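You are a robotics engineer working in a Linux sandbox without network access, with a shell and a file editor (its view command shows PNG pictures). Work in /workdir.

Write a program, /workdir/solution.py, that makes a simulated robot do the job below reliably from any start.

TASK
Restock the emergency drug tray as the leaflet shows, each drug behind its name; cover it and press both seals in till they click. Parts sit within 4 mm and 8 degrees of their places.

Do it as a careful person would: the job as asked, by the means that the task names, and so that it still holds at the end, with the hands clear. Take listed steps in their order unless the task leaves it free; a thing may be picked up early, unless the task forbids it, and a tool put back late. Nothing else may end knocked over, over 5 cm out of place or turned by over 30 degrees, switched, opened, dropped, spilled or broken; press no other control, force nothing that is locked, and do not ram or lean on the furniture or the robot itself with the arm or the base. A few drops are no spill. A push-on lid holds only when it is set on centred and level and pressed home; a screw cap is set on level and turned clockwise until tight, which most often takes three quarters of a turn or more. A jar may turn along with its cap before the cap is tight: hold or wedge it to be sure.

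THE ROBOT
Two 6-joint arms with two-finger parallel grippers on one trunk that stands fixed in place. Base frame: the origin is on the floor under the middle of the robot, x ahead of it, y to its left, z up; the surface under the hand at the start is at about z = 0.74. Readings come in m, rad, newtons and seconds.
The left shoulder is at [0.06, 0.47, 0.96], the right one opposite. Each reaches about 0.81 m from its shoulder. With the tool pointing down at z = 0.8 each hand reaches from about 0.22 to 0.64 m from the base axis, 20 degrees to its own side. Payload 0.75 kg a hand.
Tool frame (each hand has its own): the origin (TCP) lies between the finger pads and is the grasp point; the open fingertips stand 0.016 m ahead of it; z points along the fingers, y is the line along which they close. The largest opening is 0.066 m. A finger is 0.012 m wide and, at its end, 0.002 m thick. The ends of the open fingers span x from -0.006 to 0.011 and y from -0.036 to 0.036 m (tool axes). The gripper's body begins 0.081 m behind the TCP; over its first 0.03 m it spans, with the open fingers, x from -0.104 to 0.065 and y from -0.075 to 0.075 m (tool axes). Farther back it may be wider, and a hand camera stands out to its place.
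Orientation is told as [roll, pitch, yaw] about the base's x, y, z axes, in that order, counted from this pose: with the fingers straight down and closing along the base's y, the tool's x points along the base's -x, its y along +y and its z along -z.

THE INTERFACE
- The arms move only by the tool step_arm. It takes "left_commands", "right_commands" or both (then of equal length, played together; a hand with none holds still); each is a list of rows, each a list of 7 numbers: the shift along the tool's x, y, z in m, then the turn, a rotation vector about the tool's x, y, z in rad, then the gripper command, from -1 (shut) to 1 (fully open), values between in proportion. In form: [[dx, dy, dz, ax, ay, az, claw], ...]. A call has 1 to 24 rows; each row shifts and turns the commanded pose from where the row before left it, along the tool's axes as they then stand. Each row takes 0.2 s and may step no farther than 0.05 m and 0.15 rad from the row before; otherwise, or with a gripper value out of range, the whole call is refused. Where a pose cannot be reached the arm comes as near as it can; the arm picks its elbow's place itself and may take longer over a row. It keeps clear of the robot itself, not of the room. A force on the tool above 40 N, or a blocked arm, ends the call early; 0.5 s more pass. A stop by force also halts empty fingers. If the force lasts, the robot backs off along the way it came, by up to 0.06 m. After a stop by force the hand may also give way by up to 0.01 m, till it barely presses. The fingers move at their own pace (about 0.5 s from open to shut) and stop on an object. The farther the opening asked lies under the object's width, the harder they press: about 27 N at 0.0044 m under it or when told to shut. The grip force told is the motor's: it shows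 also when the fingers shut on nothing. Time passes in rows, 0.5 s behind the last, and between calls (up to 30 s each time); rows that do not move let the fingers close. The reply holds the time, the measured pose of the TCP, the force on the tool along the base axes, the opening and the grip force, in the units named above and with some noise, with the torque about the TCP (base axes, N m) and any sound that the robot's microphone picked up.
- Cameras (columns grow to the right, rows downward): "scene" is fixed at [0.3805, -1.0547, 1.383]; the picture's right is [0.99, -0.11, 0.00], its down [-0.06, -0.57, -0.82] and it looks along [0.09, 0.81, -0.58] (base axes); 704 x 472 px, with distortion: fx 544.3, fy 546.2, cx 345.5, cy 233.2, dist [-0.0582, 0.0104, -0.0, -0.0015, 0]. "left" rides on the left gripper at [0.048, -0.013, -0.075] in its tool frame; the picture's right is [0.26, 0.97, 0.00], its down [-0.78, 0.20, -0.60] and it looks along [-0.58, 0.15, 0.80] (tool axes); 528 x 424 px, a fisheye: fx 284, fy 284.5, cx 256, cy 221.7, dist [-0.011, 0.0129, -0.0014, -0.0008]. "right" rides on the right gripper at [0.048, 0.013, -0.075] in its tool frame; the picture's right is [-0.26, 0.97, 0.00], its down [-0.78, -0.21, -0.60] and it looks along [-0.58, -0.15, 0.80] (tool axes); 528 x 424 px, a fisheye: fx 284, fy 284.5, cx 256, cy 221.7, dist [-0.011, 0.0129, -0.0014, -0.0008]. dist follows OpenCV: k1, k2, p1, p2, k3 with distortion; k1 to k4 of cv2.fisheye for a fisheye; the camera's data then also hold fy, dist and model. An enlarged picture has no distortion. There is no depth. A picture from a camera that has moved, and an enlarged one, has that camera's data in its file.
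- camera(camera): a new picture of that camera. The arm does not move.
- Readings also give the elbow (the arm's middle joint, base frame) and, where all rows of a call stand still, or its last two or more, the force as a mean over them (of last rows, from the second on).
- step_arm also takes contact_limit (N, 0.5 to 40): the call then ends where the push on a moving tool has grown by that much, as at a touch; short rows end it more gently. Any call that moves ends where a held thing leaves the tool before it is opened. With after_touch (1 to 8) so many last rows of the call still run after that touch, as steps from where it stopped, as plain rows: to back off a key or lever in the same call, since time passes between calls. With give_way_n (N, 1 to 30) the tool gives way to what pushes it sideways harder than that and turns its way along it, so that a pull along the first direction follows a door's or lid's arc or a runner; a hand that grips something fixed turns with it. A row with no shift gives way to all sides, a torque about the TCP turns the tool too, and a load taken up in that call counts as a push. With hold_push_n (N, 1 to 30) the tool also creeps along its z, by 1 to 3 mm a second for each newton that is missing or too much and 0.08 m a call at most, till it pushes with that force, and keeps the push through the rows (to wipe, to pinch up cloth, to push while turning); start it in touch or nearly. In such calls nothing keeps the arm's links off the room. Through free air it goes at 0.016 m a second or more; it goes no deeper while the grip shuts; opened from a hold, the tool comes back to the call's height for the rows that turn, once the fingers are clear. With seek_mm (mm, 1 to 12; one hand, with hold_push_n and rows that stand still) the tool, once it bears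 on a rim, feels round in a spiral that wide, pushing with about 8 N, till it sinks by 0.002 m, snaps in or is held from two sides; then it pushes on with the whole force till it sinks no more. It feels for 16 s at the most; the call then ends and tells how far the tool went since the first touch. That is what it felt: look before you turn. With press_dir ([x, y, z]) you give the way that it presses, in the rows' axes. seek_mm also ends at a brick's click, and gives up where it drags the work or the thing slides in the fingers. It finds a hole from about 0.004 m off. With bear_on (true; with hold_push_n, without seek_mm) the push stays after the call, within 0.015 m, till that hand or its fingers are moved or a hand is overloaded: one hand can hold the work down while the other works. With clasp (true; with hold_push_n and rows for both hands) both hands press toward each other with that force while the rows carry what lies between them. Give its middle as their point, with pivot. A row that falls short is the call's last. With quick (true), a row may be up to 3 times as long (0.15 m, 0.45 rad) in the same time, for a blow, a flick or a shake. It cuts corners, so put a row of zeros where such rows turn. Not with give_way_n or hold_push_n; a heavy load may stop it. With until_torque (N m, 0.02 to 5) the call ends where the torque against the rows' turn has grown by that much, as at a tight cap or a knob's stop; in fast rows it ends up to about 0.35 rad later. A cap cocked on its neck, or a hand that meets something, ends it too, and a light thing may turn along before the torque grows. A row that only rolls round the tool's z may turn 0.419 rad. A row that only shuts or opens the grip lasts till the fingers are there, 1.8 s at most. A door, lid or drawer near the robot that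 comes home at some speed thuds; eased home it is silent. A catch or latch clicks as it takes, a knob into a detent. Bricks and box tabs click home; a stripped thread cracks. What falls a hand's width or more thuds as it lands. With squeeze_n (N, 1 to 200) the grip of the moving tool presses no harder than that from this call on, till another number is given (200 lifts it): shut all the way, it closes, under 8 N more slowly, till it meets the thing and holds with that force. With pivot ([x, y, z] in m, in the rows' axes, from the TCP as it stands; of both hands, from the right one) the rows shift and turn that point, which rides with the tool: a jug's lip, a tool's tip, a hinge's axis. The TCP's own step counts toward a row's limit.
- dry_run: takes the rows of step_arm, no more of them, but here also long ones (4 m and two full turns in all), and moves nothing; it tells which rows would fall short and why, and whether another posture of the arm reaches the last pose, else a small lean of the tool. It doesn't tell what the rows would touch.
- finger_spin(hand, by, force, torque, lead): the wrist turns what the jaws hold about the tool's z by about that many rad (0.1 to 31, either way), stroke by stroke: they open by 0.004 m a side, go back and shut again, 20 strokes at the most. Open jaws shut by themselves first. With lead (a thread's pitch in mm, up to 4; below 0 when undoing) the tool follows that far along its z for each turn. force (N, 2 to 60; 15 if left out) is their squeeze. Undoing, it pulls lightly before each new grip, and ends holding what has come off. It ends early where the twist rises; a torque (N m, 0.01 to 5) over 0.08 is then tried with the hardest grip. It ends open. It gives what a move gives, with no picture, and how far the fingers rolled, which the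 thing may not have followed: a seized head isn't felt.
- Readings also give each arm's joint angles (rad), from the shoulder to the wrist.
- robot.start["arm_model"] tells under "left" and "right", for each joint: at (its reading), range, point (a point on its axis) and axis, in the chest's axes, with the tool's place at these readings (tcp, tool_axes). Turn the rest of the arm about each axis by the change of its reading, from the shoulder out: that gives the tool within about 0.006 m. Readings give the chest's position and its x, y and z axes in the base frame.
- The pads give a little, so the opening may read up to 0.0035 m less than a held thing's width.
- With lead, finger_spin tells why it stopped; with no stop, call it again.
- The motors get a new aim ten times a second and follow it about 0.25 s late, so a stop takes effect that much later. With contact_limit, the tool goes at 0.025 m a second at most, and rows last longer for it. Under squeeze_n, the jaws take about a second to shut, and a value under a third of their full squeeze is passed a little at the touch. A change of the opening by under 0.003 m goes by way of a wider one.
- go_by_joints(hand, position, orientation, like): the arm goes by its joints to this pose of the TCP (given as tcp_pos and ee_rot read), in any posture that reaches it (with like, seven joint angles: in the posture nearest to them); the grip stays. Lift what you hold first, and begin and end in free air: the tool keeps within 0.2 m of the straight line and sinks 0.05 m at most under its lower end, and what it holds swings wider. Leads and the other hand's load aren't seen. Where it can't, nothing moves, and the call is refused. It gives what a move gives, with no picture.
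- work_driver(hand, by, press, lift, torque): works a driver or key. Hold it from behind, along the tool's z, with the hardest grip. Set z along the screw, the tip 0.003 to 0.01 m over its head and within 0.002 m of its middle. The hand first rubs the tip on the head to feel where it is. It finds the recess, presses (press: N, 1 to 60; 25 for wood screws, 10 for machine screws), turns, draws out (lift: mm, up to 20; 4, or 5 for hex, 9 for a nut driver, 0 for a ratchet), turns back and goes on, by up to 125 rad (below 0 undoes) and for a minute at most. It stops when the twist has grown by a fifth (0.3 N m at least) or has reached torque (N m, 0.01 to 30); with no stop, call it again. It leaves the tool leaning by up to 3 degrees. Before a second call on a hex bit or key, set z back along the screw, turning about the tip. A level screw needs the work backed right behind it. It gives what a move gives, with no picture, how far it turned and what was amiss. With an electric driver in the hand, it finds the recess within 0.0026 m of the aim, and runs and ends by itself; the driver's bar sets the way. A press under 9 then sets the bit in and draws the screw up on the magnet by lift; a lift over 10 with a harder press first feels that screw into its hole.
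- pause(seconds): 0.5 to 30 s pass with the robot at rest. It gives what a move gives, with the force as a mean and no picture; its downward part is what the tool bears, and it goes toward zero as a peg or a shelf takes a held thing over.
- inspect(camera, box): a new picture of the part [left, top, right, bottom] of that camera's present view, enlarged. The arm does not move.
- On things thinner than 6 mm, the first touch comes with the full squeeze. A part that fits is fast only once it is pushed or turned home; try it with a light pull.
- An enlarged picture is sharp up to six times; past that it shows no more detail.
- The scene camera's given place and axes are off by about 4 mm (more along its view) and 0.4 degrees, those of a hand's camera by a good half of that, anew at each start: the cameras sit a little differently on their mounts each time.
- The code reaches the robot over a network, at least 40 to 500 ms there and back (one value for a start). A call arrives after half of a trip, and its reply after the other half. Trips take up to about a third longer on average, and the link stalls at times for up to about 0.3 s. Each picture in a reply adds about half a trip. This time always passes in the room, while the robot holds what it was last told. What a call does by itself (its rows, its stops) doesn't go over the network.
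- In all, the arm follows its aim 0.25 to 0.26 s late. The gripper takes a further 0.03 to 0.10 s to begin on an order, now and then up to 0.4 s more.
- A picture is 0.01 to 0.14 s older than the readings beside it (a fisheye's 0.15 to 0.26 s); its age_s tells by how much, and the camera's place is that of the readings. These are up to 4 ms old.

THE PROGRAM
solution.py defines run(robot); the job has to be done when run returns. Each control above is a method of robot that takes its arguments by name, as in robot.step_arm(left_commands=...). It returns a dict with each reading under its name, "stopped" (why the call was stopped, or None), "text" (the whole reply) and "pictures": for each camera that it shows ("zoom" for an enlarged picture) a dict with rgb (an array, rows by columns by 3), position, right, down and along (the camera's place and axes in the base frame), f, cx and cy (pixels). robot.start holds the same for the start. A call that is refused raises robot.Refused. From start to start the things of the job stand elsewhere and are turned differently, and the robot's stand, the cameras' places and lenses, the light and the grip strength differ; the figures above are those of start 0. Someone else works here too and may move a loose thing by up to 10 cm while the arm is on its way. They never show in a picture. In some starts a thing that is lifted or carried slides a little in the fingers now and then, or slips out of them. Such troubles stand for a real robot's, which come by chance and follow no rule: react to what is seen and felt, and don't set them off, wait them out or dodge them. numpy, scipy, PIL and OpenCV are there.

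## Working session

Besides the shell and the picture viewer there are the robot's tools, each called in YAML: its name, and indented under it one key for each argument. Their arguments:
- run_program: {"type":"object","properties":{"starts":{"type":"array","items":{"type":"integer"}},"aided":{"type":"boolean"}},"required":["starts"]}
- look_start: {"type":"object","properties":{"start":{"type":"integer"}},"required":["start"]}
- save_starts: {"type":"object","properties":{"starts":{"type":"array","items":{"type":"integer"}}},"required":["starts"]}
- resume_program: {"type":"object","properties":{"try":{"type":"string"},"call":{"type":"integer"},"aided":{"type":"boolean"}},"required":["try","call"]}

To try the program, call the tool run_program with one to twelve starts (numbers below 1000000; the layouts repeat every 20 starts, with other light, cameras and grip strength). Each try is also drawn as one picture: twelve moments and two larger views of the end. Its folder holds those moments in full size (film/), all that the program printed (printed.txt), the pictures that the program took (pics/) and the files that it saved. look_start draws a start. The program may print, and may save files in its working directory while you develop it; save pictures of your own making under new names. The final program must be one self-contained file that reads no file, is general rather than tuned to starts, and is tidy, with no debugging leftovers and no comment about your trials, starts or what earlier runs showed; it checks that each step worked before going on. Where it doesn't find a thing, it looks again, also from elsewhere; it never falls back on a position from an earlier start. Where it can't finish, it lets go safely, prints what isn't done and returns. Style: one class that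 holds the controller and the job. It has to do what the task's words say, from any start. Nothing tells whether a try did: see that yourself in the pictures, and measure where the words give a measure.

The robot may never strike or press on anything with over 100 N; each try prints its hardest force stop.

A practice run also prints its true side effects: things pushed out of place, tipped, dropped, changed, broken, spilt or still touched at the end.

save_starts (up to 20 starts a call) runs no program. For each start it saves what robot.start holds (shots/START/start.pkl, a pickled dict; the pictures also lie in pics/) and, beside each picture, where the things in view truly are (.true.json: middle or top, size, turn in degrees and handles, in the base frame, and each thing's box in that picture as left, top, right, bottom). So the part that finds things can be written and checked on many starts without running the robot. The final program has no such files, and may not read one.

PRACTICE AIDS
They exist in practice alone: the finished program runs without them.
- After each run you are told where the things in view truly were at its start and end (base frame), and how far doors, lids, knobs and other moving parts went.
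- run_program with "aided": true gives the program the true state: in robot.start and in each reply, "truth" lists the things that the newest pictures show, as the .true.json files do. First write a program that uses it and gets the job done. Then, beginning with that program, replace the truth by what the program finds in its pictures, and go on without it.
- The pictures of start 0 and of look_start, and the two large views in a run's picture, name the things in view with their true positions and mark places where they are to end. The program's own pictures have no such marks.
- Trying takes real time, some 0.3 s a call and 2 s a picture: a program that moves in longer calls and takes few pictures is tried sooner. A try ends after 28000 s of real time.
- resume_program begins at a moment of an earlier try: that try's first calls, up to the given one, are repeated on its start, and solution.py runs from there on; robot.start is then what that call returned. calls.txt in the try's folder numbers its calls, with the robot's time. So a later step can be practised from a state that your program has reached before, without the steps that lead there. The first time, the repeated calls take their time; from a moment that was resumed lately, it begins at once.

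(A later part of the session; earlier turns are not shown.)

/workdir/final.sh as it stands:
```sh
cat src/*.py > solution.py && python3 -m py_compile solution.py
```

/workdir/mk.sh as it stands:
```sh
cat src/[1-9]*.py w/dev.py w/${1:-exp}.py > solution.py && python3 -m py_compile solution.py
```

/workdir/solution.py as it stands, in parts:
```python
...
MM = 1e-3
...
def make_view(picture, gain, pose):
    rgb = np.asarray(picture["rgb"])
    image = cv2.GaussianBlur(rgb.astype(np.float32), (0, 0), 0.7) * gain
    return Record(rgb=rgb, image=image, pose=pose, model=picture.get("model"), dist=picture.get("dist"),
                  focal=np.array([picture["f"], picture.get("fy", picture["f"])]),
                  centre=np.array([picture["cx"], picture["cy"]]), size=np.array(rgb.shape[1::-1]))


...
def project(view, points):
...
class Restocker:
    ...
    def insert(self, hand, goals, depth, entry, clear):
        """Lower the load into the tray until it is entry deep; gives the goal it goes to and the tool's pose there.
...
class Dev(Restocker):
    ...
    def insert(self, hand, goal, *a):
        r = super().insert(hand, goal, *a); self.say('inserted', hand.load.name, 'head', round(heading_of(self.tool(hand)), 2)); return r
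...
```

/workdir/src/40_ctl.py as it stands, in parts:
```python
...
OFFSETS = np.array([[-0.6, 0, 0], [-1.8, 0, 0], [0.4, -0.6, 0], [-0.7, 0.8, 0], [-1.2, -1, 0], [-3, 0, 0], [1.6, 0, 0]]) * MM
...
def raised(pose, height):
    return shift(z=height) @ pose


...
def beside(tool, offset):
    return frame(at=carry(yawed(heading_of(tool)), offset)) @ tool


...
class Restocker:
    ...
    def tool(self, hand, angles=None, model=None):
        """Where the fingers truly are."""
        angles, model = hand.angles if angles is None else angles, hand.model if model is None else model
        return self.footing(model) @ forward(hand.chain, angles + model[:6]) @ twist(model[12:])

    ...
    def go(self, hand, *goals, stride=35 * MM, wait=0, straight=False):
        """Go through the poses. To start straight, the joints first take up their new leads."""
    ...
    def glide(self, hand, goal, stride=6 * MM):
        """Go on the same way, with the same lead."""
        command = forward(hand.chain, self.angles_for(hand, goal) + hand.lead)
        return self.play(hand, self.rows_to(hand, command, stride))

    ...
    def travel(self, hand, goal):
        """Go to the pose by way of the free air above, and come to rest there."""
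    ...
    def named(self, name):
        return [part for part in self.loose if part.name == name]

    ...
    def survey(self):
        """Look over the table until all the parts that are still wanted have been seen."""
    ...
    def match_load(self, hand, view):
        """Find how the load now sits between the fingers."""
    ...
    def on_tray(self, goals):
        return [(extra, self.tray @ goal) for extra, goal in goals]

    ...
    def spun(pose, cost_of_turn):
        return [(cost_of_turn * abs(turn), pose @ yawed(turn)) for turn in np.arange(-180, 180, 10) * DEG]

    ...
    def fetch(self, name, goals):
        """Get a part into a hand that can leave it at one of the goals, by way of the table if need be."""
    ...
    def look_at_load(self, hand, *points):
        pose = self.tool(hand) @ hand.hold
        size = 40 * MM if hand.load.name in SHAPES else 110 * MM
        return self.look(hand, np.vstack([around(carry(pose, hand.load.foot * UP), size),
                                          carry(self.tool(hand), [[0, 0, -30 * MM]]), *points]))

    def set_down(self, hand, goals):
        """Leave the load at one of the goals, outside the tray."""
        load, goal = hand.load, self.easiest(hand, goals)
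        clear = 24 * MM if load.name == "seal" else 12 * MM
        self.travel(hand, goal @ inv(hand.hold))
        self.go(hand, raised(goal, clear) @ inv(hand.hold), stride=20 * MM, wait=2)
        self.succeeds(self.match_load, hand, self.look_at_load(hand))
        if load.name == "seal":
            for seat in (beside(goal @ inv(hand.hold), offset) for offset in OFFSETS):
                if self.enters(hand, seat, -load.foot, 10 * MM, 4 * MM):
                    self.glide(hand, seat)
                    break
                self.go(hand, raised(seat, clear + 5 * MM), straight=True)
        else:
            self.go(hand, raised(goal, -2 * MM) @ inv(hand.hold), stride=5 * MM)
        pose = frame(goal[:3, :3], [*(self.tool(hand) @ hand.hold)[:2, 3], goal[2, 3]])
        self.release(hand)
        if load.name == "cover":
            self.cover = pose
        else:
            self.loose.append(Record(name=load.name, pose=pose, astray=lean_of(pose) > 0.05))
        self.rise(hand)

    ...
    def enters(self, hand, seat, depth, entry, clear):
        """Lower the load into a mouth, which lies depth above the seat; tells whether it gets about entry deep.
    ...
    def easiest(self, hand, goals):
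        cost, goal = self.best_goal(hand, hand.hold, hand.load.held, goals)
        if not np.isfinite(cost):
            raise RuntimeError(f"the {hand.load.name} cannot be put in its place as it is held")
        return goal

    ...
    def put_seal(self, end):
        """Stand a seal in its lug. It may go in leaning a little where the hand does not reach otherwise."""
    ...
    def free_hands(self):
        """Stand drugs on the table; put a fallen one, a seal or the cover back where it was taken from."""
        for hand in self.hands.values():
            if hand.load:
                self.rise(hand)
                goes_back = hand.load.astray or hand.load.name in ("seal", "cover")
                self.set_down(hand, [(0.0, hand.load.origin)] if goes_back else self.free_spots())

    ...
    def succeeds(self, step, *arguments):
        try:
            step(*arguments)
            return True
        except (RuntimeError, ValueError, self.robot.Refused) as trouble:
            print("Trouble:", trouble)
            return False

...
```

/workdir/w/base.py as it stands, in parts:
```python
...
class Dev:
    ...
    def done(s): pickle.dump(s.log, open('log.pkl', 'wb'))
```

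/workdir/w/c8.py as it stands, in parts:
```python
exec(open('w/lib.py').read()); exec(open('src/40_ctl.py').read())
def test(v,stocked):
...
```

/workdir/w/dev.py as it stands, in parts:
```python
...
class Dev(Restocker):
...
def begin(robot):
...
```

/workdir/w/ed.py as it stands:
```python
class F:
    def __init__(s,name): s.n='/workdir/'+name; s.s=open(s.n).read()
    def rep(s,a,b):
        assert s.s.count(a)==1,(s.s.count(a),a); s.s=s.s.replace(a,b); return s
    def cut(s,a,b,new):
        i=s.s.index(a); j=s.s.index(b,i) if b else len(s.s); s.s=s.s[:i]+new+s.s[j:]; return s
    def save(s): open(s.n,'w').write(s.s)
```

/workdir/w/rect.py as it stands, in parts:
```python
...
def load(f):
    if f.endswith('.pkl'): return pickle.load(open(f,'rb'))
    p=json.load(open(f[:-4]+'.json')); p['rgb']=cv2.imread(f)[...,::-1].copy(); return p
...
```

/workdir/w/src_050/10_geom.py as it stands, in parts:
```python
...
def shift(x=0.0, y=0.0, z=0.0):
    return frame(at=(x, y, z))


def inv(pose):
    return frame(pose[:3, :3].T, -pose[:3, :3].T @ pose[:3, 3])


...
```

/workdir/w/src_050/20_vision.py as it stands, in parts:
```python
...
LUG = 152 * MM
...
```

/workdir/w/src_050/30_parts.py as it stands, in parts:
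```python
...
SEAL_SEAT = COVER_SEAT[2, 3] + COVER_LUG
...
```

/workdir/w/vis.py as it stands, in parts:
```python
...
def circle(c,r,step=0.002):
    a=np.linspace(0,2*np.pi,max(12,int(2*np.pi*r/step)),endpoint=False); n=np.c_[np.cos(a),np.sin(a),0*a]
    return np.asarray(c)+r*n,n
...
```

run_program:
  starts: [120,100,80,40,20,117]

```text
start 120: the program ran to its end; ended at 1150 s after 728 calls; force stops 0; side effects: none; picture: runs/055_start120/film.png
truly, at the start (base frame, m): emergency drug tray middle [0.503, -0.254, 0.757], turned -98.0 degrees; adrenaline vial middle [0.383, -0.026, 0.772], turned -115.0 degrees; adrenaline vial middle [0.328, 0.028, 0.772], turned -78.0 degrees; adrenaline vial middle [0.438, 0.082, 0.772], turned -91.0 degrees; atropine vial middle [0.383, 0.136, 0.772], turned -104.0 degrees; atropine vial middle [0.438, -0.026, 0.772], turned -67.0 degrees; atropine vial middle [0.328, 0.136, 0.772], turned -80.0 degrees; naloxone vial middle [0.383, 0.082, 0.772], turned -93.0 degrees; naloxone vial middle [0.438, 0.028, 0.772], turned -106.0 degrees; amiodarone vial middle [0.328, -0.026, 0.772], turned -69.0 degrees; amiodarone vial middle [0.438, 0.136, 0.772], turned -82.0 degrees; lidocaine vial middle [0.328, 0.082, 0.772], turned -95.0 degrees; lidocaine vial middle [0.383, 0.028, 0.772], turned -108.0 degrees; glucose vial middle [0.503, 0.127, 0.782], turned -98.0 degrees; calcium carton middle [0.573, 0.125, 0.779], turned -85.0 degrees; glucose vial middle [0.503, 0.052, 0.782], turned -78.0 degrees
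truly, at the end (base frame, m): emergency drug tray middle [0.503, -0.254, 0.757], turned -98.0 degrees; adrenaline vial middle [0.457, -0.183, 0.78], turned -103.0 degrees; adrenaline vial middle [0.462, -0.142, 0.78], turned -86.0 degrees; adrenaline vial middle [0.452, -0.225, 0.78], turned -78.0 degrees; atropine vial middle [0.433, -0.349, 0.78], turned -102.0 degrees; atropine vial middle [0.445, -0.267, 0.78], turned -62.0 degrees; atropine vial middle [0.44, -0.308, 0.78], turned -84.0 degrees; naloxone vial middle [0.508, -0.19, 0.78], turned -101.0 degrees; naloxone vial middle [0.515, -0.15, 0.78], turned -114.0 degrees; amiodarone vial middle [0.503, -0.232, 0.78], turned -77.0 degrees; amiodarone vial middle [0.496, -0.273, 0.78], turned -80.0 degrees; lidocaine vial middle [0.49, -0.315, 0.78], turned -102.0 degrees; lidocaine vial middle [0.485, -0.356, 0.78], turned -105.0 degrees; glucose vial middle [0.564, -0.227, 0.79], turned -109.0 degrees; calcium carton middle [0.556, -0.294, 0.787], turned -98.0 degrees; glucose vial middle [0.574, -0.165, 0.79], turned -96.0 degrees
0 left Y9 l0.00 | Y8 l0.06 | back Y9
1 left Y9 l0.06 | Y9 l0.06 | back Y9
2 left n6 Y8 l0.00 | Y8 l0.00 | back Y10
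3 left Y9 l0.12 | Y8 l0.12 | back Y9
4 left Y9 l0.00 | Y9 l0.00 | back Y8
real -1 Y9
real 1 Y11
The tray is stocked, covered and sealed.

start 100: the program ran to its end; ended at 1071 s after 710 calls; force stops 0; side effects: none; picture: runs/055_start100/film.png
truly, at the start (base frame, m): emergency drug tray middle [0.503, -0.254, 0.757], turned -98.0 degrees; adrenaline vial middle [0.383, -0.026, 0.772], turned -115.0 degrees; adrenaline vial middle [0.328, 0.028, 0.772], turned -78.0 degrees; adrenaline vial middle [0.438, 0.082, 0.772], turned -91.0 degrees; atropine vial middle [0.383, 0.136, 0.772], turned -104.0 degrees; atropine vial middle [0.438, -0.026, 0.772], turned -67.0 degrees; atropine vial middle [0.328, 0.136, 0.772], turned -80.0 degrees; naloxone vial middle [0.383, 0.082, 0.772], turned -93.0 degrees; naloxone vial middle [0.438, 0.028, 0.772], turned -106.0 degrees; amiodarone vial middle [0.328, -0.026, 0.772], turned -69.0 degrees; amiodarone vial middle [0.438, 0.136, 0.772], turned -82.0 degrees; lidocaine vial middle [0.328, 0.082, 0.772], turned -95.0 degrees; lidocaine vial middle [0.383, 0.028, 0.772], turned -108.0 degrees; glucose vial middle [0.503, 0.127, 0.782], turned -98.0 degrees; calcium carton middle [0.573, 0.125, 0.779], turned -85.0 degrees; glucose vial middle [0.503, 0.052, 0.782], turned -78.0 degrees
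truly, at the end (base frame, m): emergency drug tray middle [0.503, -0.254, 0.757], turned -98.0 degrees; adrenaline vial middle [0.462, -0.141, 0.78], turned -123.0 degrees; adrenaline vial middle [0.456, -0.183, 0.78], turned -79.0 degrees; adrenaline vial middle [0.45, -0.225, 0.78], turned -79.0 degrees; atropine vial middle [0.433, -0.35, 0.78], turned -102.0 degrees; atropine vial middle [0.444, -0.267, 0.78], turned -64.0 degrees; atropine vial middle [0.439, -0.308, 0.78], turned -78.0 degrees; naloxone vial middle [0.513, -0.148, 0.78], turned -111.0 degrees; naloxone vial middle [0.507, -0.19, 0.78], turned -89.0 degrees; amiodarone vial middle [0.502, -0.231, 0.78], turned -66.0 degrees; amiodarone vial middle [0.496, -0.273, 0.78], turned -80.0 degrees; lidocaine vial middle [0.49, -0.315, 0.78], turned -102.0 degrees; lidocaine vial middle [0.485, -0.356, 0.78], turned -105.0 degrees; glucose vial middle [0.565, -0.228, 0.79], turned -94.0 degrees; calcium carton middle [0.555, -0.294, 0.787], turned -98.0 degrees; glucose vial middle [0.573, -0.165, 0.79], turned -96.0 degrees
0 left Y10 l0.00 | Y11 l0.00 | back Y7
1 left Y8 l0.06 | Y8 l0.06 | back Y7
2 left Y9 l0.00 | Y8 l0.00 | back Y7
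3 left Y8 l0.12 | Y9 l0.12 | back n3 Y7
4 left n2 Y10 l0.00 | Y11 l0.06 | back Y11
real -1 Y7
real 1 Y10
The tray is stocked, covered and sealed.

start 80: the program ran to its end; ended at 1154 s after 752 calls; force stops 0; side effects: none; picture: runs/055_start80/film.png
truly, at the start (base frame, m): emergency drug tray middle [0.504, -0.254, 0.757], turned -98.0 degrees; adrenaline vial middle [0.383, -0.026, 0.772], turned -115.0 degrees; adrenaline vial middle [0.328, 0.028, 0.772], turned -78.0 degrees; adrenaline vial middle [0.438, 0.082, 0.772], turned -91.0 degrees; atropine vial middle [0.383, 0.136, 0.772], turned -104.0 degrees; atropine vial middle [0.438, -0.026, 0.772], turned -67.0 degrees; atropine vial middle [0.328, 0.136, 0.772], turned -80.0 degrees; naloxone vial middle [0.383, 0.082, 0.772], turned -93.0 degrees; naloxone vial middle [0.438, 0.028, 0.772], turned -106.0 degrees; amiodarone vial middle [0.328, -0.026, 0.772], turned -69.0 degrees; amiodarone vial middle [0.438, 0.136, 0.772], turned -82.0 degrees; lidocaine vial middle [0.328, 0.082, 0.772], turned -95.0 degrees; lidocaine vial middle [0.383, 0.028, 0.772], turned -108.0 degrees; glucose vial middle [0.503, 0.127, 0.782], turned -98.0 degrees; calcium carton middle [0.573, 0.125, 0.779], turned -85.0 degrees; glucose vial middle [0.503, 0.052, 0.782], turned -78.0 degrees
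truly, at the end (base frame, m): emergency drug tray middle [0.503, -0.254, 0.757], turned -98.0 degrees; adrenaline vial middle [0.457, -0.183, 0.78], turned -102.0 degrees; adrenaline vial middle [0.462, -0.141, 0.78], turned -86.0 degrees; adrenaline vial middle [0.451, -0.224, 0.78], turned -78.0 degrees; atropine vial middle [0.434, -0.349, 0.78], turned -101.0 degrees; atropine vial middle [0.446, -0.266, 0.78], turned -64.0 degrees; atropine vial middle [0.439, -0.307, 0.78], turned -80.0 degrees; naloxone vial middle [0.508, -0.19, 0.78], turned -130.0 degrees; naloxone vial middle [0.514, -0.148, 0.78], turned -113.0 degrees; amiodarone vial middle [0.502, -0.232, 0.78], turned -77.0 degrees; amiodarone vial middle [0.496, -0.273, 0.78], turned -80.0 degrees; lidocaine vial middle [0.491, -0.315, 0.78], turned -102.0 degrees; lidocaine vial middle [0.486, -0.358, 0.78], turned -105.0 degrees; glucose vial middle [0.564, -0.227, 0.79], turned -111.0 degrees; calcium carton middle [0.555, -0.296, 0.787], turned -98.0 degrees; glucose vial middle [0.573, -0.165, 0.79], turned -96.0 degrees
0 left n1 Y10 l0.00 | Y8 l0.00 | back Y11
1 left Y8 l0.06 | Y8 l0.06 | back n2 Y7
2 left n1 Y7 l0.00 | Y9 l0.00 | back Y9
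3 left Y12 l0.12 | Y9 l0.12 | back Y7
4 left Y16 l0.00 | n6 Y13 l0.00 | back Y8
real -1 Y10
real 1 Y10
The tray is stocked, covered and sealed.

start 40: the program ran to its end; ended at 1349 s after 736 calls; force stops 0; side effects: none; picture: runs/055_start40/film.png
truly, at the start (base frame, m): emergency drug tray middle [0.503, -0.254, 0.757], turned -98.0 degrees; adrenaline vial middle [0.383, -0.026, 0.772], turned -115.0 degrees; adrenaline vial middle [0.328, 0.028, 0.772], turned -78.0 degrees; adrenaline vial middle [0.438, 0.082, 0.772], turned -91.0 degrees; atropine vial middle [0.383, 0.136, 0.772], turned -104.0 degrees; atropine vial middle [0.438, -0.026, 0.772], turned -67.0 degrees; atropine vial middle [0.328, 0.136, 0.772], turned -80.0 degrees; naloxone vial middle [0.383, 0.082, 0.772], turned -93.0 degrees; naloxone vial middle [0.438, 0.028, 0.772], turned -106.0 degrees; amiodarone vial middle [0.328, -0.026, 0.772], turned -69.0 degrees; amiodarone vial middle [0.438, 0.136, 0.772], turned -82.0 degrees; lidocaine vial middle [0.328, 0.082, 0.772], turned -95.0 degrees; lidocaine vial middle [0.383, 0.028, 0.772], turned -108.0 degrees; glucose vial middle [0.503, 0.127, 0.782], turned -98.0 degrees; calcium carton middle [0.573, 0.125, 0.779], turned -85.0 degrees; glucose vial middle [0.503, 0.052, 0.782], turned -78.0 degrees
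truly, at the end (base frame, m): emergency drug tray middle [0.503, -0.253, 0.757], turned -98.0 degrees; adrenaline vial middle [0.455, -0.183, 0.78], turned -103.0 degrees; adrenaline vial middle [0.462, -0.142, 0.78], turned -86.0 degrees; adrenaline vial middle [0.45, -0.225, 0.78], turned -79.0 degrees; atropine vial middle [0.434, -0.349, 0.78], turned -102.0 degrees; atropine vial middle [0.445, -0.267, 0.78], turned -64.0 degrees; atropine vial middle [0.439, -0.308, 0.78], turned -78.0 degrees; naloxone vial middle [0.507, -0.19, 0.78], turned -130.0 degrees; naloxone vial middle [0.513, -0.149, 0.78], turned -114.0 degrees; amiodarone vial middle [0.501, -0.232, 0.78], turned -66.0 degrees; amiodarone vial middle [0.496, -0.273, 0.78], turned -80.0 degrees; lidocaine vial middle [0.491, -0.315, 0.78], turned -102.0 degrees; lidocaine vial middle [0.484, -0.357, 0.78], turned -115.0 degrees; glucose vial middle [0.563, -0.228, 0.79], turned -105.0 degrees; calcium carton middle [0.554, -0.294, 0.787], turned -97.0 degrees; glucose vial middle [0.573, -0.165, 0.79], turned -98.0 degrees
0 left Y9 l0.00 | Y11 l0.00 | back Y8
1 left Y9 l0.06 | Y10 l0.06 | back Y11
2 left Y10 l0.00 | Y14 l0.00 | back Y10
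3 left Y11 l0.12 | Y8 l0.12 | back Y7
4 left Y10 l0.06 | Y10 l0.06 | back Y7
real -1 n1 Y12
real 1 Y10
The tray is stocked, covered and sealed.

start 20: the program ran to its end; ended at 1088 s after 679 calls; force stops 0; side effects: none; picture: runs/055_start20/film.png
truly, at the start (base frame, m): emergency drug tray middle [0.503, -0.254, 0.757], turned -98.0 degrees; adrenaline vial middle [0.383, -0.026, 0.772], turned -115.0 degrees; adrenaline vial middle [0.328, 0.028, 0.772], turned -78.0 degrees; adrenaline vial middle [0.438, 0.082, 0.772], turned -91.0 degrees; atropine vial middle [0.383, 0.136, 0.772], turned -104.0 degrees; atropine vial middle [0.438, -0.026, 0.772], turned -67.0 degrees; atropine vial middle [0.328, 0.136, 0.772], turned -80.0 degrees; naloxone vial middle [0.383, 0.082, 0.772], turned -93.0 degrees; naloxone vial middle [0.438, 0.028, 0.772], turned -106.0 degrees; amiodarone vial middle [0.328, -0.026, 0.772], turned -69.0 degrees; amiodarone vial middle [0.438, 0.136, 0.772], turned -82.0 degrees; lidocaine vial middle [0.328, 0.082, 0.772], turned -95.0 degrees; lidocaine vial middle [0.383, 0.028, 0.772], turned -108.0 degrees; glucose vial middle [0.503, 0.127, 0.782], turned -98.0 degrees; calcium carton middle [0.573, 0.125, 0.779], turned -85.0 degrees; glucose vial middle [0.503, 0.052, 0.782], turned -78.0 degrees
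truly, at the end (base frame, m): emergency drug tray middle [0.503, -0.254, 0.757], turned -98.0 degrees; adrenaline vial middle [0.462, -0.142, 0.78], turned -123.0 degrees; adrenaline vial middle [0.456, -0.183, 0.78], turned -80.0 degrees; adrenaline vial middle [0.45, -0.225, 0.78], turned -79.0 degrees; atropine vial middle [0.434, -0.349, 0.78], turned -102.0 degrees; atropine vial middle [0.444, -0.266, 0.78], turned -64.0 degrees; atropine vial middle [0.439, -0.308, 0.78], turned -78.0 degrees; naloxone vial middle [0.513, -0.149, 0.78], turned -111.0 degrees; naloxone vial middle [0.507, -0.19, 0.78], turned -113.0 degrees; amiodarone vial middle [0.502, -0.232, 0.78], turned -76.0 degrees; amiodarone vial middle [0.496, -0.274, 0.78], turned -80.0 degrees; lidocaine vial middle [0.491, -0.315, 0.78], turned -102.0 degrees; lidocaine vial middle [0.485, -0.358, 0.78], turned -114.0 degrees; glucose vial middle [0.565, -0.227, 0.79], turned -111.0 degrees; calcium carton middle [0.555, -0.294, 0.787], turned -98.0 degrees; glucose vial middle [0.573, -0.165, 0.79], turned -96.0 degrees
0 left Y14 l0.00 | Y10 l0.00 | back n1 n0 n0 n1 Y10
seal astray
real -1 Y11
Trouble: no hand can take the seal to its place
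Trouble: no hand can take the seal to its place
Trouble: no hand can take the seal to its place
Trouble: no hand can take the seal to its place
Not done: 1 x press in a seal.

start 117: the program ran to its end; ended at 1235 s after 728 calls; force stops 0; side effects: none; picture: runs/055_start117/film.png
truly, at the start (base frame, m): emergency drug tray middle [0.502, -0.243, 0.757], turned -95.0 degrees; adrenaline vial middle [0.383, -0.026, 0.772], turned -115.0 degrees; adrenaline vial middle [0.328, 0.028, 0.772], turned -78.0 degrees; adrenaline vial middle [0.438, 0.082, 0.772], turned -91.0 degrees; atropine vial middle [0.383, 0.136, 0.772], turned -104.0 degrees; atropine vial middle [0.438, -0.026, 0.772], turned -67.0 degrees; atropine vial middle [0.328, 0.136, 0.772], turned -80.0 degrees; naloxone vial middle [0.383, 0.082, 0.772], turned -93.0 degrees; naloxone vial middle [0.438, 0.028, 0.772], turned -106.0 degrees; amiodarone vial middle [0.328, -0.026, 0.772], turned -69.0 degrees; amiodarone vial middle [0.438, 0.136, 0.772], turned -82.0 degrees; lidocaine vial middle [0.328, 0.082, 0.772], turned -95.0 degrees; lidocaine vial middle [0.383, 0.028, 0.772], turned -108.0 degrees; glucose vial middle [0.503, 0.127, 0.782], turned -98.0 degrees; calcium carton middle [0.573, 0.125, 0.779], turned -85.0 degrees; glucose vial middle [0.503, 0.052, 0.782], turned -78.0 degrees
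truly, at the end (base frame, m): emergency drug tray middle [0.502, -0.243, 0.757], turned -95.0 degrees; adrenaline vial middle [0.452, -0.176, 0.78], turned -100.0 degrees; adrenaline vial middle [0.455, -0.134, 0.78], turned -83.0 degrees; adrenaline vial middle [0.448, -0.218, 0.78], turned -76.0 degrees; atropine vial middle [0.437, -0.342, 0.78], turned -109.0 degrees; atropine vial middle [0.444, -0.26, 0.78], turned -62.0 degrees; atropine vial middle [0.441, -0.302, 0.78], turned -77.0 degrees; naloxone vial middle [0.503, -0.181, 0.78], turned -99.0 degrees; naloxone vial middle [0.507, -0.138, 0.78], turned -121.0 degrees; amiodarone vial middle [0.499, -0.222, 0.78], turned -74.0 degrees; amiodarone vial middle [0.496, -0.263, 0.78], turned -67.0 degrees; lidocaine vial middle [0.493, -0.305, 0.78], turned -100.0 degrees; lidocaine vial middle [0.488, -0.347, 0.78], turned -103.0 degrees; glucose vial middle [0.56, -0.214, 0.79], turned -103.0 degrees; calcium carton middle [0.556, -0.281, 0.787], turned -95.0 degrees; glucose vial middle [0.566, -0.15, 0.79], turned -93.0 degrees
0 left Y8 l0.00 | Y9 l0.00 | back Y9
1 left Y8 l0.06 | Y9 l0.06 | back n1 Y12
2 left Y10 l0.00 | Y12 l0.00 | back Y10
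3 left Y11 l0.12 | Y12 l0.12 | back n1 n1 n1 n1 n2 Y11
seal astray
real -1 Y11
real 1 Y10
The tray is stocked, covered and sealed.
```

```bash
cd /workdir; sh final.sh; awk '/cover sits/{f=1} f' runs/055_start20/out.txt | cut -c1-170 | grep -v "  tray" | head -42; echo; awk '/seize left seal/{n++} n==4' runs/055_start117/out.txt | cut -c1-170 | grep -v "  tray" | head -40; grep -h "seize left seal" runs/055_start{20,117}/out.txt
```

```text
[452 t706 v74] cover sits True [-1.1 -0.5 59.8]
[455 t711 v75] survey seal[567, -24, 768] seal[498, -24, 768]
[460 t720 v76]   home [ 1.8  1.1 -1.6] [-0.1  0.2  1.8]
[461 t721 v76]   glide [ 0.1 -0.7  4.4] F [-2.3, 3.0, 2.7]
[462 t722 v76] seize left seal [495.3 -22.7 769.7] tilt 0.83 head -0.35 gap 15.1 moved [-0.4  0.4 -1.5]
[467 t730 v77]   load 1 65 0.98 [-0.2  0.2  0.7] [ 0.4 -0.3  0. ]
[469 t733 v78]   load 1 66 1.0 [ 0.2  0.4 -0.2] [-0.2  0.1 -0. ]
[474 t742 v78]   home [ 1.  -2.1  1.5] [-1.8  3.   1.2] [-1.   1.2 -1.7] [0.2 2.2 0.4] [ 0.2  0.2 -1.9]
[475 t744 v78]   glide [ 1.2 -2.4  4.9] F [-2.1, 2.8, 3.0]
[476 t744 v78]   glide [-0.1 -1.2 -0.5] F [-9.1, 8.4, 2.8]
[476 t744 v78] inserted seal head -1.01
[479 t748 v79]   load 1 66 1.0 [-0.2 -0.6  0.3] [ 0.8 -0.2  0. ]
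[481 t751 v80]   load 1 67 0.99 [ 0.2  1.2 -0.5] [-1.7  0.4 -0. ]
[485 t758 v80]   home [-1.   2.  -1.8] [-0.8  0.4  1.4] [ 0.7  0.6 -0.4] [-0.3 -0.3 -1.4]
[486 t759 v80]   glide [ 0.  -0.9 -0.3] F [-9.2, 9.2, 2.9]
[486 t759 v80] inserted seal head -1.01
[490 t766 v81]   load 1 55 0.83 [-0.2 -0.7 -0. ] [ 2.1 -0.2  0. ]
[492 t770 v81]   home [ 1.3 -0.1  2.4] [-0.2 -0.3 -0.9]
[493 t771 v81]   glide [ 3.2 -1.7  9. ] F [-4.7, 7.1, 9.2]
[496 t776 v81]   home [-1.5  0.7  0.2] [ 0.2  0.1 -1.5]
[497 t777 v81]   glide [ 3.7 -2.2 10. ] F [-4.1, 7.6, 7.9]
[502 t785 v81]   home [-1.   1.3 -0.8] [ 1.1 -0.7 -0. ] [-0.5 -0.6  2.5] [ 0.4 -0.2 -0.3]
[503 t786 v81]   glide [ 2.6 -3.5  9.9] F [-2.5, 5.1, 6.9]
[505 t789 v81]   home [ 0.1 -0.1  2.2]
[506 t790 v81]   glide [ 2.9 -1.7  9.1] F [-5.5, 7.6, 7.5]
[512 t800 v81]   home [ 0.5  0.8 -1.1] [ 0.4 -0.8  0.4] [0.1 1.  0.2] [-0.2  1.3  0.6] [-0.5  1.4 -1.5]
[513 t802 v81]   glide [-0.5 -1.2  0. ] F [-4.8, 7.8, 4.6]
[514 t803 v81]   glide [-1.7 -3.8  2.2] F [-4.8, 5.1, 3.9]
[543 t842 v94]   ASTRAY look seal True [492.9 -90.9 747.8] lean 92 head -136 worth 15 [-0.9 -2.3 -1.9] [-2.9  4.4  0.1]
[543 t842 v94] survey seal[567, -21, 767] seal[501, -83, 748]
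[543 t842 v94] ASTRAY seal [492.9 -90.9 747.8] lean 92 head -136 worth 15
[550 t856 v95]   home [-0.5  1.4 -1.2] [ 1.6 -0.4  1.1] [ 0.5 -0.4  1.4]
[551 t858 v95]   glide [-0.1 -0.5 -0.9] F [-6.3, 8.2, 4.1]
[552 t859 v95] seize left seal [563.4 -22.5 770.3] tilt 0.82 head -0.35 gap 14.9 moved [ 0.7 -0.4 -0.3]
[557 t866 v96]   load 1 61 0.94 [-0.1  0.4  0.5] [ 0.4  0.1 -0. ]
[559 t869 v97]   load 1 59 0.98 [ 0.1  0.5 -0.2] [ 0.5  0.1 -0. ]
[561 t873 v97]   home [-1.4 -0.4  2.8] [ 0.1 -0.6 -0.3]
[562 t874 v97]   glide [ 0.5 -1.2 -1. ] F [-10.0, 9.8, 3.4]
[562 t874 v97] inserted seal head -1.02
[563 t875 v97]   glide [ 0.5 -1.4 -1.9] F [-10.5, 9.8, 3.8]
[568 t885 v98] seal -1 right 40 0.7 [-151.9    0.2    6. ]
[573 t894 v98]   home [ 5.1 -2.1  2.3] [ 1.6 -1.6  0.2] [2.5 0.6 2.4] [-0.1  0.5 -1.2]

[571 t970 v97] seize left seal [500.4 -22.8 770.6] tilt 0.76 head -1.22 gap 15.2 moved [ 0.7 -0.2  0.1]
[576 t977 v98]   load 1 68 0.99 [ 1.5  0.7 -0.6] [-0.1  0.  -0. ]
[578 t980 v99]   load 1 66 0.97 [ 0.4  0.2 -0.3] [-0.2  0.5  0. ]
[583 t991 v99]   home [ 2.4 -0.8  1.8] [-0.   0.9  0.8] [-0.9 -0.9  1. ] [-1.  -0.9  1.1] [-0.5  1.  -1. ]
[584 t992 v99]   glide [ 1.3 -0.9  4. ] F [-9.2, 6.2, 5.7]
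[585 t993 v99]   glide [ 1.4 -1.2  3.5] F [-7.9, 6.6, 4.5]
[585 t993 v99] inserted seal head -1.3
[588 t996 v100]   load 1 69 1.0 [-0.4 -0.2  0.3] [ 0.3 -0.5 -0. ]
[590 t1000 v101]   load 1 67 0.99 [-0.1 -0.1  0.2] [-0.1  0.6  0. ]
[592 t1004 v101]   home [ 2.4 -0.8  2.6] [-0.1  0.1  1.7]
[593 t1006 v101]   glide [ 1.5 -0.6  5.7] F [-1.1, 1.3, 3.0]
[594 t1007 v101]   glide [ 1.3 -0.5  5.2] F [-3.8, 2.1, 3.2]
[595 t1008 v101]   glide [ 1.2 -0.6  5.5] F [-8.2, 5.6, 4.2]
[595 t1008 v101] inserted seal head -1.3
[600 t1015 v102]   load 1 65 0.98 [-0.4 -0.2  0.2] [ 0.  -1.1 -0. ]
[602 t1019 v102]   home [-0.1 -1.7  4.8] [ 0.2  0.2 -0.1]
[603 t1020 v102]   glide [ 1.7 -1.8  9.1] F [-4.6, 4.4, 9.4]
[606 t1025 v102]   home [-0.5 -2.2  2.6] [0.5 0.3 1.4]
[607 t1027 v102]   glide [ 2.1 -1.4  9.3] F [-4.3, 3.9, 10.0]
[610 t1032 v102]   home [-0.  -1.   1.1] [-0.2  0.6 -1.1]
[611 t1033 v102]   glide [ 2.3 -1.7  9.1] F [-3.8, 2.8, 8.4]
[613 t1036 v102]   home [ 0.  -0.3  0.2]
[614 t1038 v102]   glide [ 1.5 -1.8  9. ] F [-3.8, 3.2, 8.5]
[617 t1043 v102]   home [-0.7 -1.1  1. ] [ 0.7 -0.4 -0.3]
[618 t1044 v102]   glide [ 1.4 -1.6  8.5] F [-4.4, 4.4, 9.0]
[622 t1052 v102]   home [ 0.9 -1.3  1.9] [ 0.1  0.8 -0.3] [-0.3 -0.4 -0.1]
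[623 t1053 v102]   glide [-0.5 -0.1 -1.2] F [1.6, -1.0, 2.4]
[624 t1054 v102]   glide [-1.3  0.3  0.3] F [-2.6, 3.1, 5.1]
[654 t1101 v115]   ASTRAY look seal True [477.7   6.1 753.6] lean 90 head 129 worth 78 [-1.  -0.2  0.7] [-0.1  0.4 -0. ]
[654 t1101 v115] survey seal[574, -22, 768] seal[485, -2, 754]
[654 t1101 v115] ASTRAY seal [477.7   6.1 753.6] lean 90 head 129 worth 78
[660 t1112 v116]   home [-0.4  0.8 -3.1] [ 1.8 -0.1  1.1] [-0.  -0.1  0.6]
[661 t1113 v116]   glide [-0.4  0.5 -0.8] F [-7.9, 9.0, 3.6]
[462 t722 v76] seize left seal [495.3 -22.7 769.7] tilt 0.83 head -0.35 gap 15.1 moved [-0.4  0.4 -1.5]
[552 t859 v95] seize left seal [563.4 -22.5 770.3] tilt 0.82 head -0.35 gap 14.9 moved [ 0.7 -0.4 -0.3]
[443 t759 v76] seize left seal [501.5 -26.3 770. ] tilt 0.75 head -1.22 gap 14.8 moved [ 0.9 -1.2  1.3]
[484 t828 v83] seize left seal [501.2 -25.8 770.1] tilt 0.75 head -1.22 gap 15.0 moved [ 1.7  0.7 -0.5]
[530 t903 v90] seize left seal [500.8 -23.9 770.2] tilt 0.75 head -1.22 gap 15.3 moved [ 1.  -0.1 -0.3]
[571 t970 v97] seize left seal [500.4 -22.8 770.6] tilt 0.76 head -1.22 gap 15.2 moved [ 0.7 -0.2  0.1]
[662 t1115 v116] seize left seal [570.2 -23.2 769.7] tilt 0.75 head -0.7 gap 14.6 moved [0.9 0.  0. ]
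```

```bash
cd /workdir; cat > w/t40.py <<'E'
import sys,pickle; sys.path.insert(0,'.')
from solution import *
tiles=[]
for run,v,origin in (('055_start20',81,[495.3,-22.7,769.7]),('055_start117',102,[500.4,-22.8,770.6]),('055_start20',76,[495.3,-22.7,769.7]),('055_start117',97,[500.4,-22.8,770.6])):
    V=pickle.load(open(f'runs/{run}/v{v:03d}.pkl','rb')); p=dict(V['picture']); p['rgb']=cv2.imdecode(p['rgb'],1)
    view=make_view(p,V['gain'],V['pose']); im=p['rgb'].copy(); o=np.array(origin)*MM
    k=1.5; im=cv2.resize(im,None,fx=k,fy=k,interpolation=cv2.INTER_CUBIC)
    for r in (3.5,):
        pts=o+r*MM*np.array([[np.cos(a),np.sin(a),0] for a in np.arange(0,6.28,.3)])
        for q in project(view,pts): cv2.circle(im,tuple(((q+.5)*k-.5).round().astype(int).tolist()),1,(255,0,0),-1)
    tiles.append(cv2.resize(im,(640,640)))
cv2.imwrite('w/a.png',np.vstack([np.hstack(tiles[:2]),np.hstack(tiles[2:])])[...,::-1])
E
python3 w/t40.py; sed -n 1,176p src/30_parts.py
```

```text
# ---------------------------------------------------------------- the cover
# Its frame lies in the middle of its top, x along the handle.

RED, PALE_RED, BOARD_BLUE = HUES["adrenaline"], (2, 20, 0.2), (208, 22, 0.2)
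BOARD = TABLE + 6 * MM
COVER_HEIGHT = 83 * MM
COVER_LUG = -55 * MM
COVER_SEAT = shift(z=59 * MM)
SEAL_SEAT = COVER_SEAT[2, 3] + COVER_LUG
COVER_FLATS = np.vstack(
    [rectangle(np.array([0, y, 0]) * MM, 120 * MM, 24 * MM, LIGHT, 3 * MM) for y in (-60, 60)]
    + [line([end * 165.5 * MM, -14 * MM, COVER_LUG], [end * 165.5 * MM, 14 * MM, COVER_LUG], [end, 0, 0], PALE_RED)
       for end in (-1, 1)]
    + [line([end * 140 * MM, side * 16 * MM, COVER_LUG], [end * 164 * MM, side * 16 * MM, COVER_LUG], [0, side, 0], PALE_RED)
       for end in (-1, 1) for side in (-1, 1)])


def cover_outline(eye):
    return np.vstack([COVER_FLATS, block(eye, np.array([-40, -7, 0]) * MM, np.array([40, 7, 26]) * MM, RED)])


def spot_cover(view, middle):
    """Poses at which the picture may show the cover, going by red patches of its handle's size."""
    step, top = 2 * MM, BOARD + COVER_HEIGHT
    colours, places = top_view(view, middle, top + 20 * MM, 0.22, step)
    mask = (likeness(to_hsv(colours), RED) > 0.5).astype(np.uint8)
    for contour in cv2.findContours(mask, cv2.RETR_EXTERNAL, cv2.CHAIN_APPROX_SIMPLE)[0]:
        centre, (length, width), angle = cv2.minAreaRect(contour)
        if 60 * MM < max(length, width) * step < 110 * MM and 8 * MM < min(length, width) * step < 45 * MM:
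            yield yawed((angle + 90 * (width > length)) * DEG, [*(places[0, 0, :2] + np.array(centre) * step), top])


# ---------------------------------------------------------------- the parts
# A drug's frame lies in the middle of its foot, z up and y away from its name. A seal's lies under its head.

def make_shape(length, width, height, grip, is_round=True, stripe=None, foot=0.0, stand=BOARD):
    return Record(length=length * MM, width=width * MM, height=height * MM, grip=grip * MM, is_round=is_round,
                  stripe=stripe and np.array(stripe) * MM, foot=foot * MM, stand=stand)


VIAL = make_shape(24, 24, 52, 32, stripe=(24.4, 33.3, 7))
CARTON = make_shape(37.6, 25.4, 66, 46, is_round=False, stripe=(38.5, 66))
SHAPES = dict(adrenaline=VIAL, amiodarone=VIAL, atropine=VIAL, lidocaine=VIAL, naloxone=VIAL,
              calcium=CARTON, magnesium=CARTON, glucose=make_shape(42, 42, 73.3, 42, stripe=(35.1, 48.3, 11.3)),
              seal=make_shape(15.7, 15.7, 22, 14, foot=-20, stand=BOARD + 24 * MM))
CAP_RADIUS, CAP_HEIGHT = 10.77 * MM, 2.35 * MM
PIN_RADIUS = 2.85 * MM
ANY_GREEN = (105, 42, 0.25)


def outline_for(name, bare=False, astray=False):
    """A function that gives the part's outline for an eye in its frame.

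    A bare part shows its foot too, and one that is astray may be seen from any side.
    """
    shape, tone = SHAPES[name], HUES[name]
    half = np.array([shape.length, shape.width, 0]) / 2

    def seal(eye):
        head = cylinder(eye, half[0], 0, shape.height, ANY_GREEN, (0, 2 * MM))
        if not bare:
            return head
        pin = cylinder(eye, PIN_RADIUS, shape.foot, 0, ANY_GREEN, (1.3 * MM, 0))
        toward = facing(eye, 0)[0]
        before_pin = (head[:, 2] < 0.1 * MM) & (np.abs(head[:, :2] @ [-np.sin(toward), np.cos(toward)]) < PIN_RADIUS + 0.5 * MM)
        at_head = pin[:, :3] + (eye - pin[:, :3]) * (pin[:, 2:3] / np.minimum(pin[:, 2:3] - eye[2], -MM))
        return np.vstack([head[~before_pin], pin[np.hypot(at_head[:, 0], at_head[:, 1]) > half[0] + 0.7 * MM]])

    def vial(eye):
        low, high, hem = shape.stripe
        cap = cylinder(eye, CAP_RADIUS, shape.height - CAP_HEIGHT, shape.height, tone)
        pieces = [cap, band(eye, half[0], low, high, PRINT_HUES[name])]
        if astray:
            pieces[0] = cap[~is_hidden(cap[:, :3], eye, [solid(np.eye(4), shape.length, shape.width, 0, high + 4 * MM, True)])]
            body = np.vstack([band(eye, half[0], hem, low, LIGHT), cylinder(eye, half[0], 0, low, GREY, (0.08 * half[0], 0))])
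            pieces += [flanks(eye, half[0], low, high, PRINT_HUES[name]), body[body[:, 8] <= 0]]
        return np.vstack(pieces)

    def carton(eye):
        if not bare:
            outline = block(eye, -half + shape.stripe[0] * UP, half + shape.height * UP, tone)
            return outline[(outline[:, 2] > shape.stripe[0] + 0.1 * MM) | (np.abs(outline[:, 4]) < 0.5)]
        outline = block(eye, -half, half + shape.height * UP, tone)
        x, y, z = half[0], half[1] * np.sign(eye[1]), shape.stripe[0]
        if abs(eye[1]) < half[1] + 0.1 * np.linalg.norm(eye):
            return outline
        field = [line([MM - x, y, z], [x - MM, y, z], -UP, tone), line([MM - x, y, 0], [x - MM, y, 0], -UP, LIGHT, 1.5 * MM)]
        field += [line([side * x, y, MM], [side * x, y, z - 2 * MM], [side, 0, 0], GREY, 1.5 * MM) for side in (-1, 1)]
        return np.vstack([outline[(np.abs(outline[:, 1] - y) > 0.1 * MM) | (outline[:, 2] > z)], *field])

    return seal if name == "seal" else vial if shape.is_round else carton


def standing_poses(name):
    shape = SHAPES[name]
    headings = [-90] if shape.is_round else range(-180, 0, 12)
    return [yawed(heading * DEG, (shape.stand - 2 * MM) * UP) for heading in headings]


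def lying_poses(name):
    """A vial lies level or propped up by its foot; a carton lies on a broad or a narrow side."""
    shape = SHAPES[name]
    ways = [(shape.length, 0, 0), (shape.length + 24 * MM, 20, 0) if shape.is_round else (shape.width, 0, 90)]
    return [yawed(heading * DEG, (BOARD - 2 * MM + size / 2) * UP)
            @ twist([0, 0, 0, 0, (90 + pitch) * DEG, 0]) @ yawed(spin * DEG)
            for heading in range(0, 360, 12) for size, pitch, spin in ways]


def middle_of(part):
    return carry(part.pose, SHAPES[part.name].height / 2 * UP)


def is_lying(part):
    return lean_of(part.pose) > 0.5


def breadth(shape, hold):
    """The size of a held part between the fingers."""
    return shape.length if abs(hold[1, 0]) > 0.5 else shape.width


def spot(view, name, stances, outline_of, may_be=None):
    """Poses at which the picture may show this part, given the ways in which it may rest and a test of its place."""
    like = likeness(to_hsv(view.image), HUES[name]).astype(np.float32)
    _, _, stats, middles = cv2.connectedComponentsWithStats((like > 0.5).astype(np.uint8))
    ticks = np.arange(-18, 19, 2) * MM
    steps = np.array([[x, y, 0] for x in ticks for y in ticks])
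    shape = SHAPES[name]
    marks = [carry(stance, (shape.height - (6 if shape.is_round or lean_of(stance) < 0.5 else 24) * MM) * UP)
             for stance in stances]
    eye, found = view.pose[:3, 3], []
    for area, middle in zip(stats[1:, cv2.CC_STAT_AREA], middles[1:]):
        way, best = sight_line(view, middle), (0.3, None)
        distance = (marks[0][2] - eye[2]) / min(way[2], -0.3)
        place = eye + distance * way
        if way[2] > -0.3 or not 40 < area * (distance / view.focal[0] / MM) ** 2 < 4000 or (may_be and not may_be(place)):
            continue
        shifts = project(view, place + steps[:, None]) - project(view, place)
        for stance, mark in zip(stances, marks):
            pose = frame(at=eye + (mark[2] - eye[2]) / way[2] * way - mark) @ stance
            outline = placed(pose, outline_of(carry(inv(pose), eye)))
            outline = outline[outline[:, 9] >= 0][::2]
            if len(outline) >= 10:
                inside, outside = (sample(like, shifts + project(view, outline[:, :3] + gap * outline[:, 6:9]))
                                   for gap in (-1.5 * MM, 1.5 * MM))
                scores = (inside * (1 - outside)).mean(1)
                if scores.max() > best[0]:
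                    best = scores.max(), frame(at=steps[scores.argmax()]) @ pose
        if best[1] is not None:
            found.append(best)
    return [pose for _, pose in sorted(found, key=lambda entry: -entry[0])]


# ---------------------------------------------------------------- the gripper

TIP = 16.2 * MM
PAD = np.array([3.5, 0, 13]) * MM
GRIPPER_CORNERS = np.array([[0, 0, TIP / MM], [64, 0, -63], [-104, 0, -81]]) * MM


def finger_edges(opening, side, back):
    """A finger's far inner and near outer edges, this far behind its tip."""
    return (np.array([-1.12 * MM - 0.347 * back, side * (opening / 2 + 0.1 * MM + 0.093 * back), TIP - back]),
            np.array([8.68 * MM + 0.207 * back, side * (opening / 2 + 2.28 * MM + 0.41 * back), TIP - back]))


def finger_outline(opening):
    pieces = []
    for side in (-1, 1):
        far, near = zip(*(finger_edges(opening, side, back * MM) for back in (0, 2, 40, 60)))
        pieces += [line(far[1], far[3], [-1, -side, 0], BLACK, 3 * MM), line(near[1], near[2], [1, side, 0], BLACK),
                   line(far[0] + [MM, 0, 0], far[0] + [9 * MM, 0, 0], [0, -side, 1], BLACK, MM)]
    return np.vstack(pieces)
```

View /workdir/w/a.png

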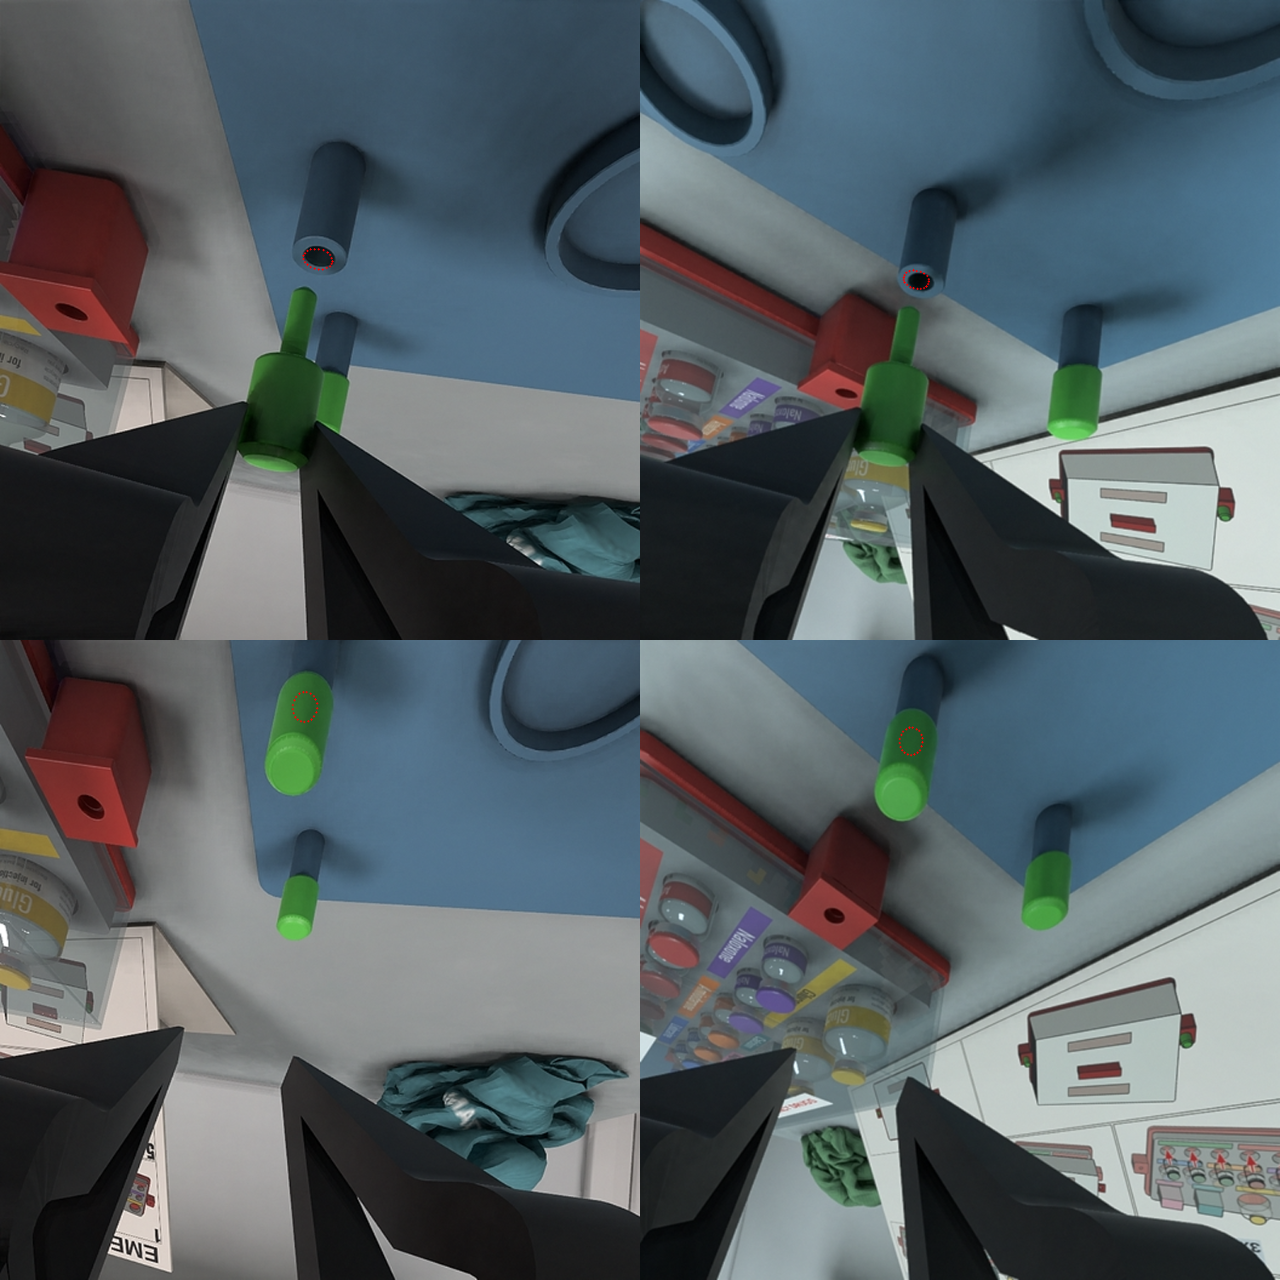

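```bash
cd /workdir; python3 - <<'E'
import sys; sys.path.insert(0,'w')
from ed import F
f=F('src/40_ctl.py')
f.rep('''    def set_down(self, hand, goals):
        """Leave the load at one of the goals, outside the tray."""
        load, goal = hand.load, self.easiest(hand, goals)
        clear = 24 * MM if load.name == "seal" else 12 * MM
        self.travel(hand, goal @ inv(hand.hold))
        self.go(hand, raised(goal, clear) @ inv(hand.hold), stride=20 * MM, wait=2)
        self.succeeds(self.match_load, hand, self.look_at_load(hand))
        if load.name == "seal":
            for seat in (beside(goal @ inv(hand.hold), offset) for offset in OFFSETS):
                if self.enters(hand, seat, -load.foot, 10 * MM, 4 * MM):
                    self.glide(hand, seat)
                    break
                self.go(hand, raised(seat, clear + 5 * MM), straight=True)
        else:
            self.go(hand, raised(goal, -2 * MM) @ inv(hand.hold), stride=5 * MM)
''','''    def hover(self, hand, goal, height):
        """Hold the load this high over the goal and see how it sits; gives the tool's pose at the goal."""
        self.go(hand, raised(goal, height) @ inv(hand.hold), stride=20 * MM, wait=2)
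        self.succeeds(self.match_load, hand, self.look_at_load(hand))
        return goal @ inv(hand.hold)

    def set_down(self, hand, goals):
        """Leave the load at one of the goals, outside the tray."""
        load, goal = hand.load, self.easiest(hand, goals)
        self.travel(hand, goal @ inv(hand.hold))
        if load.name == "seal":
            for offset in OFFSETS:
                seat = beside(self.hover(hand, goal, 9 * MM - load.foot), offset)
                if self.enters(hand, seat, -load.foot, 10 * MM, 4 * MM):
                    self.glide(hand, seat)
                    break
        else:
            self.go(hand, raised(self.hover(hand, goal, 12 * MM), -2 * MM), stride=5 * MM)
''')
f.save()
E
cat > w/back.py <<'E'
CALLS = []; STATE = dict(k=0)
def spy(self, hand, seat, depth, entry, clear):
    r = Restocker.enters(self, hand, seat, depth, entry, clear)
    if hand.load.name == 'seal': CALLS.append(('Y' if r else 'n') + f"{(depth - (self.tool(hand) - seat)[2, 3])*1e3:.0f}")
    return r
def bench(d, end):
    while STATE['k'] < 9:
        k = STATE['k']; STATE['k'] += 1
        upright = d.spun(shift((1 if k % 3 == 2 else -1) * LUG, 0, SEAL_SEAT + 8 * MM), 0)
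        hand = d.fetch('seal', d.on_tray(upright))
        d.travel(hand, d.easiest(hand, d.on_tray(upright)) @ inv(hand.hold)); d.match_load(hand, d.look_at_load(hand))
        CALLS.append('| ' + hand.side[0]); d.free_hands()
        d.survey()
        if len(d.named('seal')) < 2 or any(p.astray for p in d.loose): CALLS.append('ASTRAY'); STATE['k'] = 9
    CALLS.append('| real'); Restocker.put_seal(d, end); print(*CALLS); CALLS.clear()
Dev.enters = spy; Dev.put_seal = bench
def run(robot):
    d = begin(robot)
    try: d.run()
    except Exception as e: print('EXC', repr(e)); traceback.print_exc(file=d.out)
    finally: print(*CALLS); d.done()
E
sh mk.sh back
```

```text
(no output)
```

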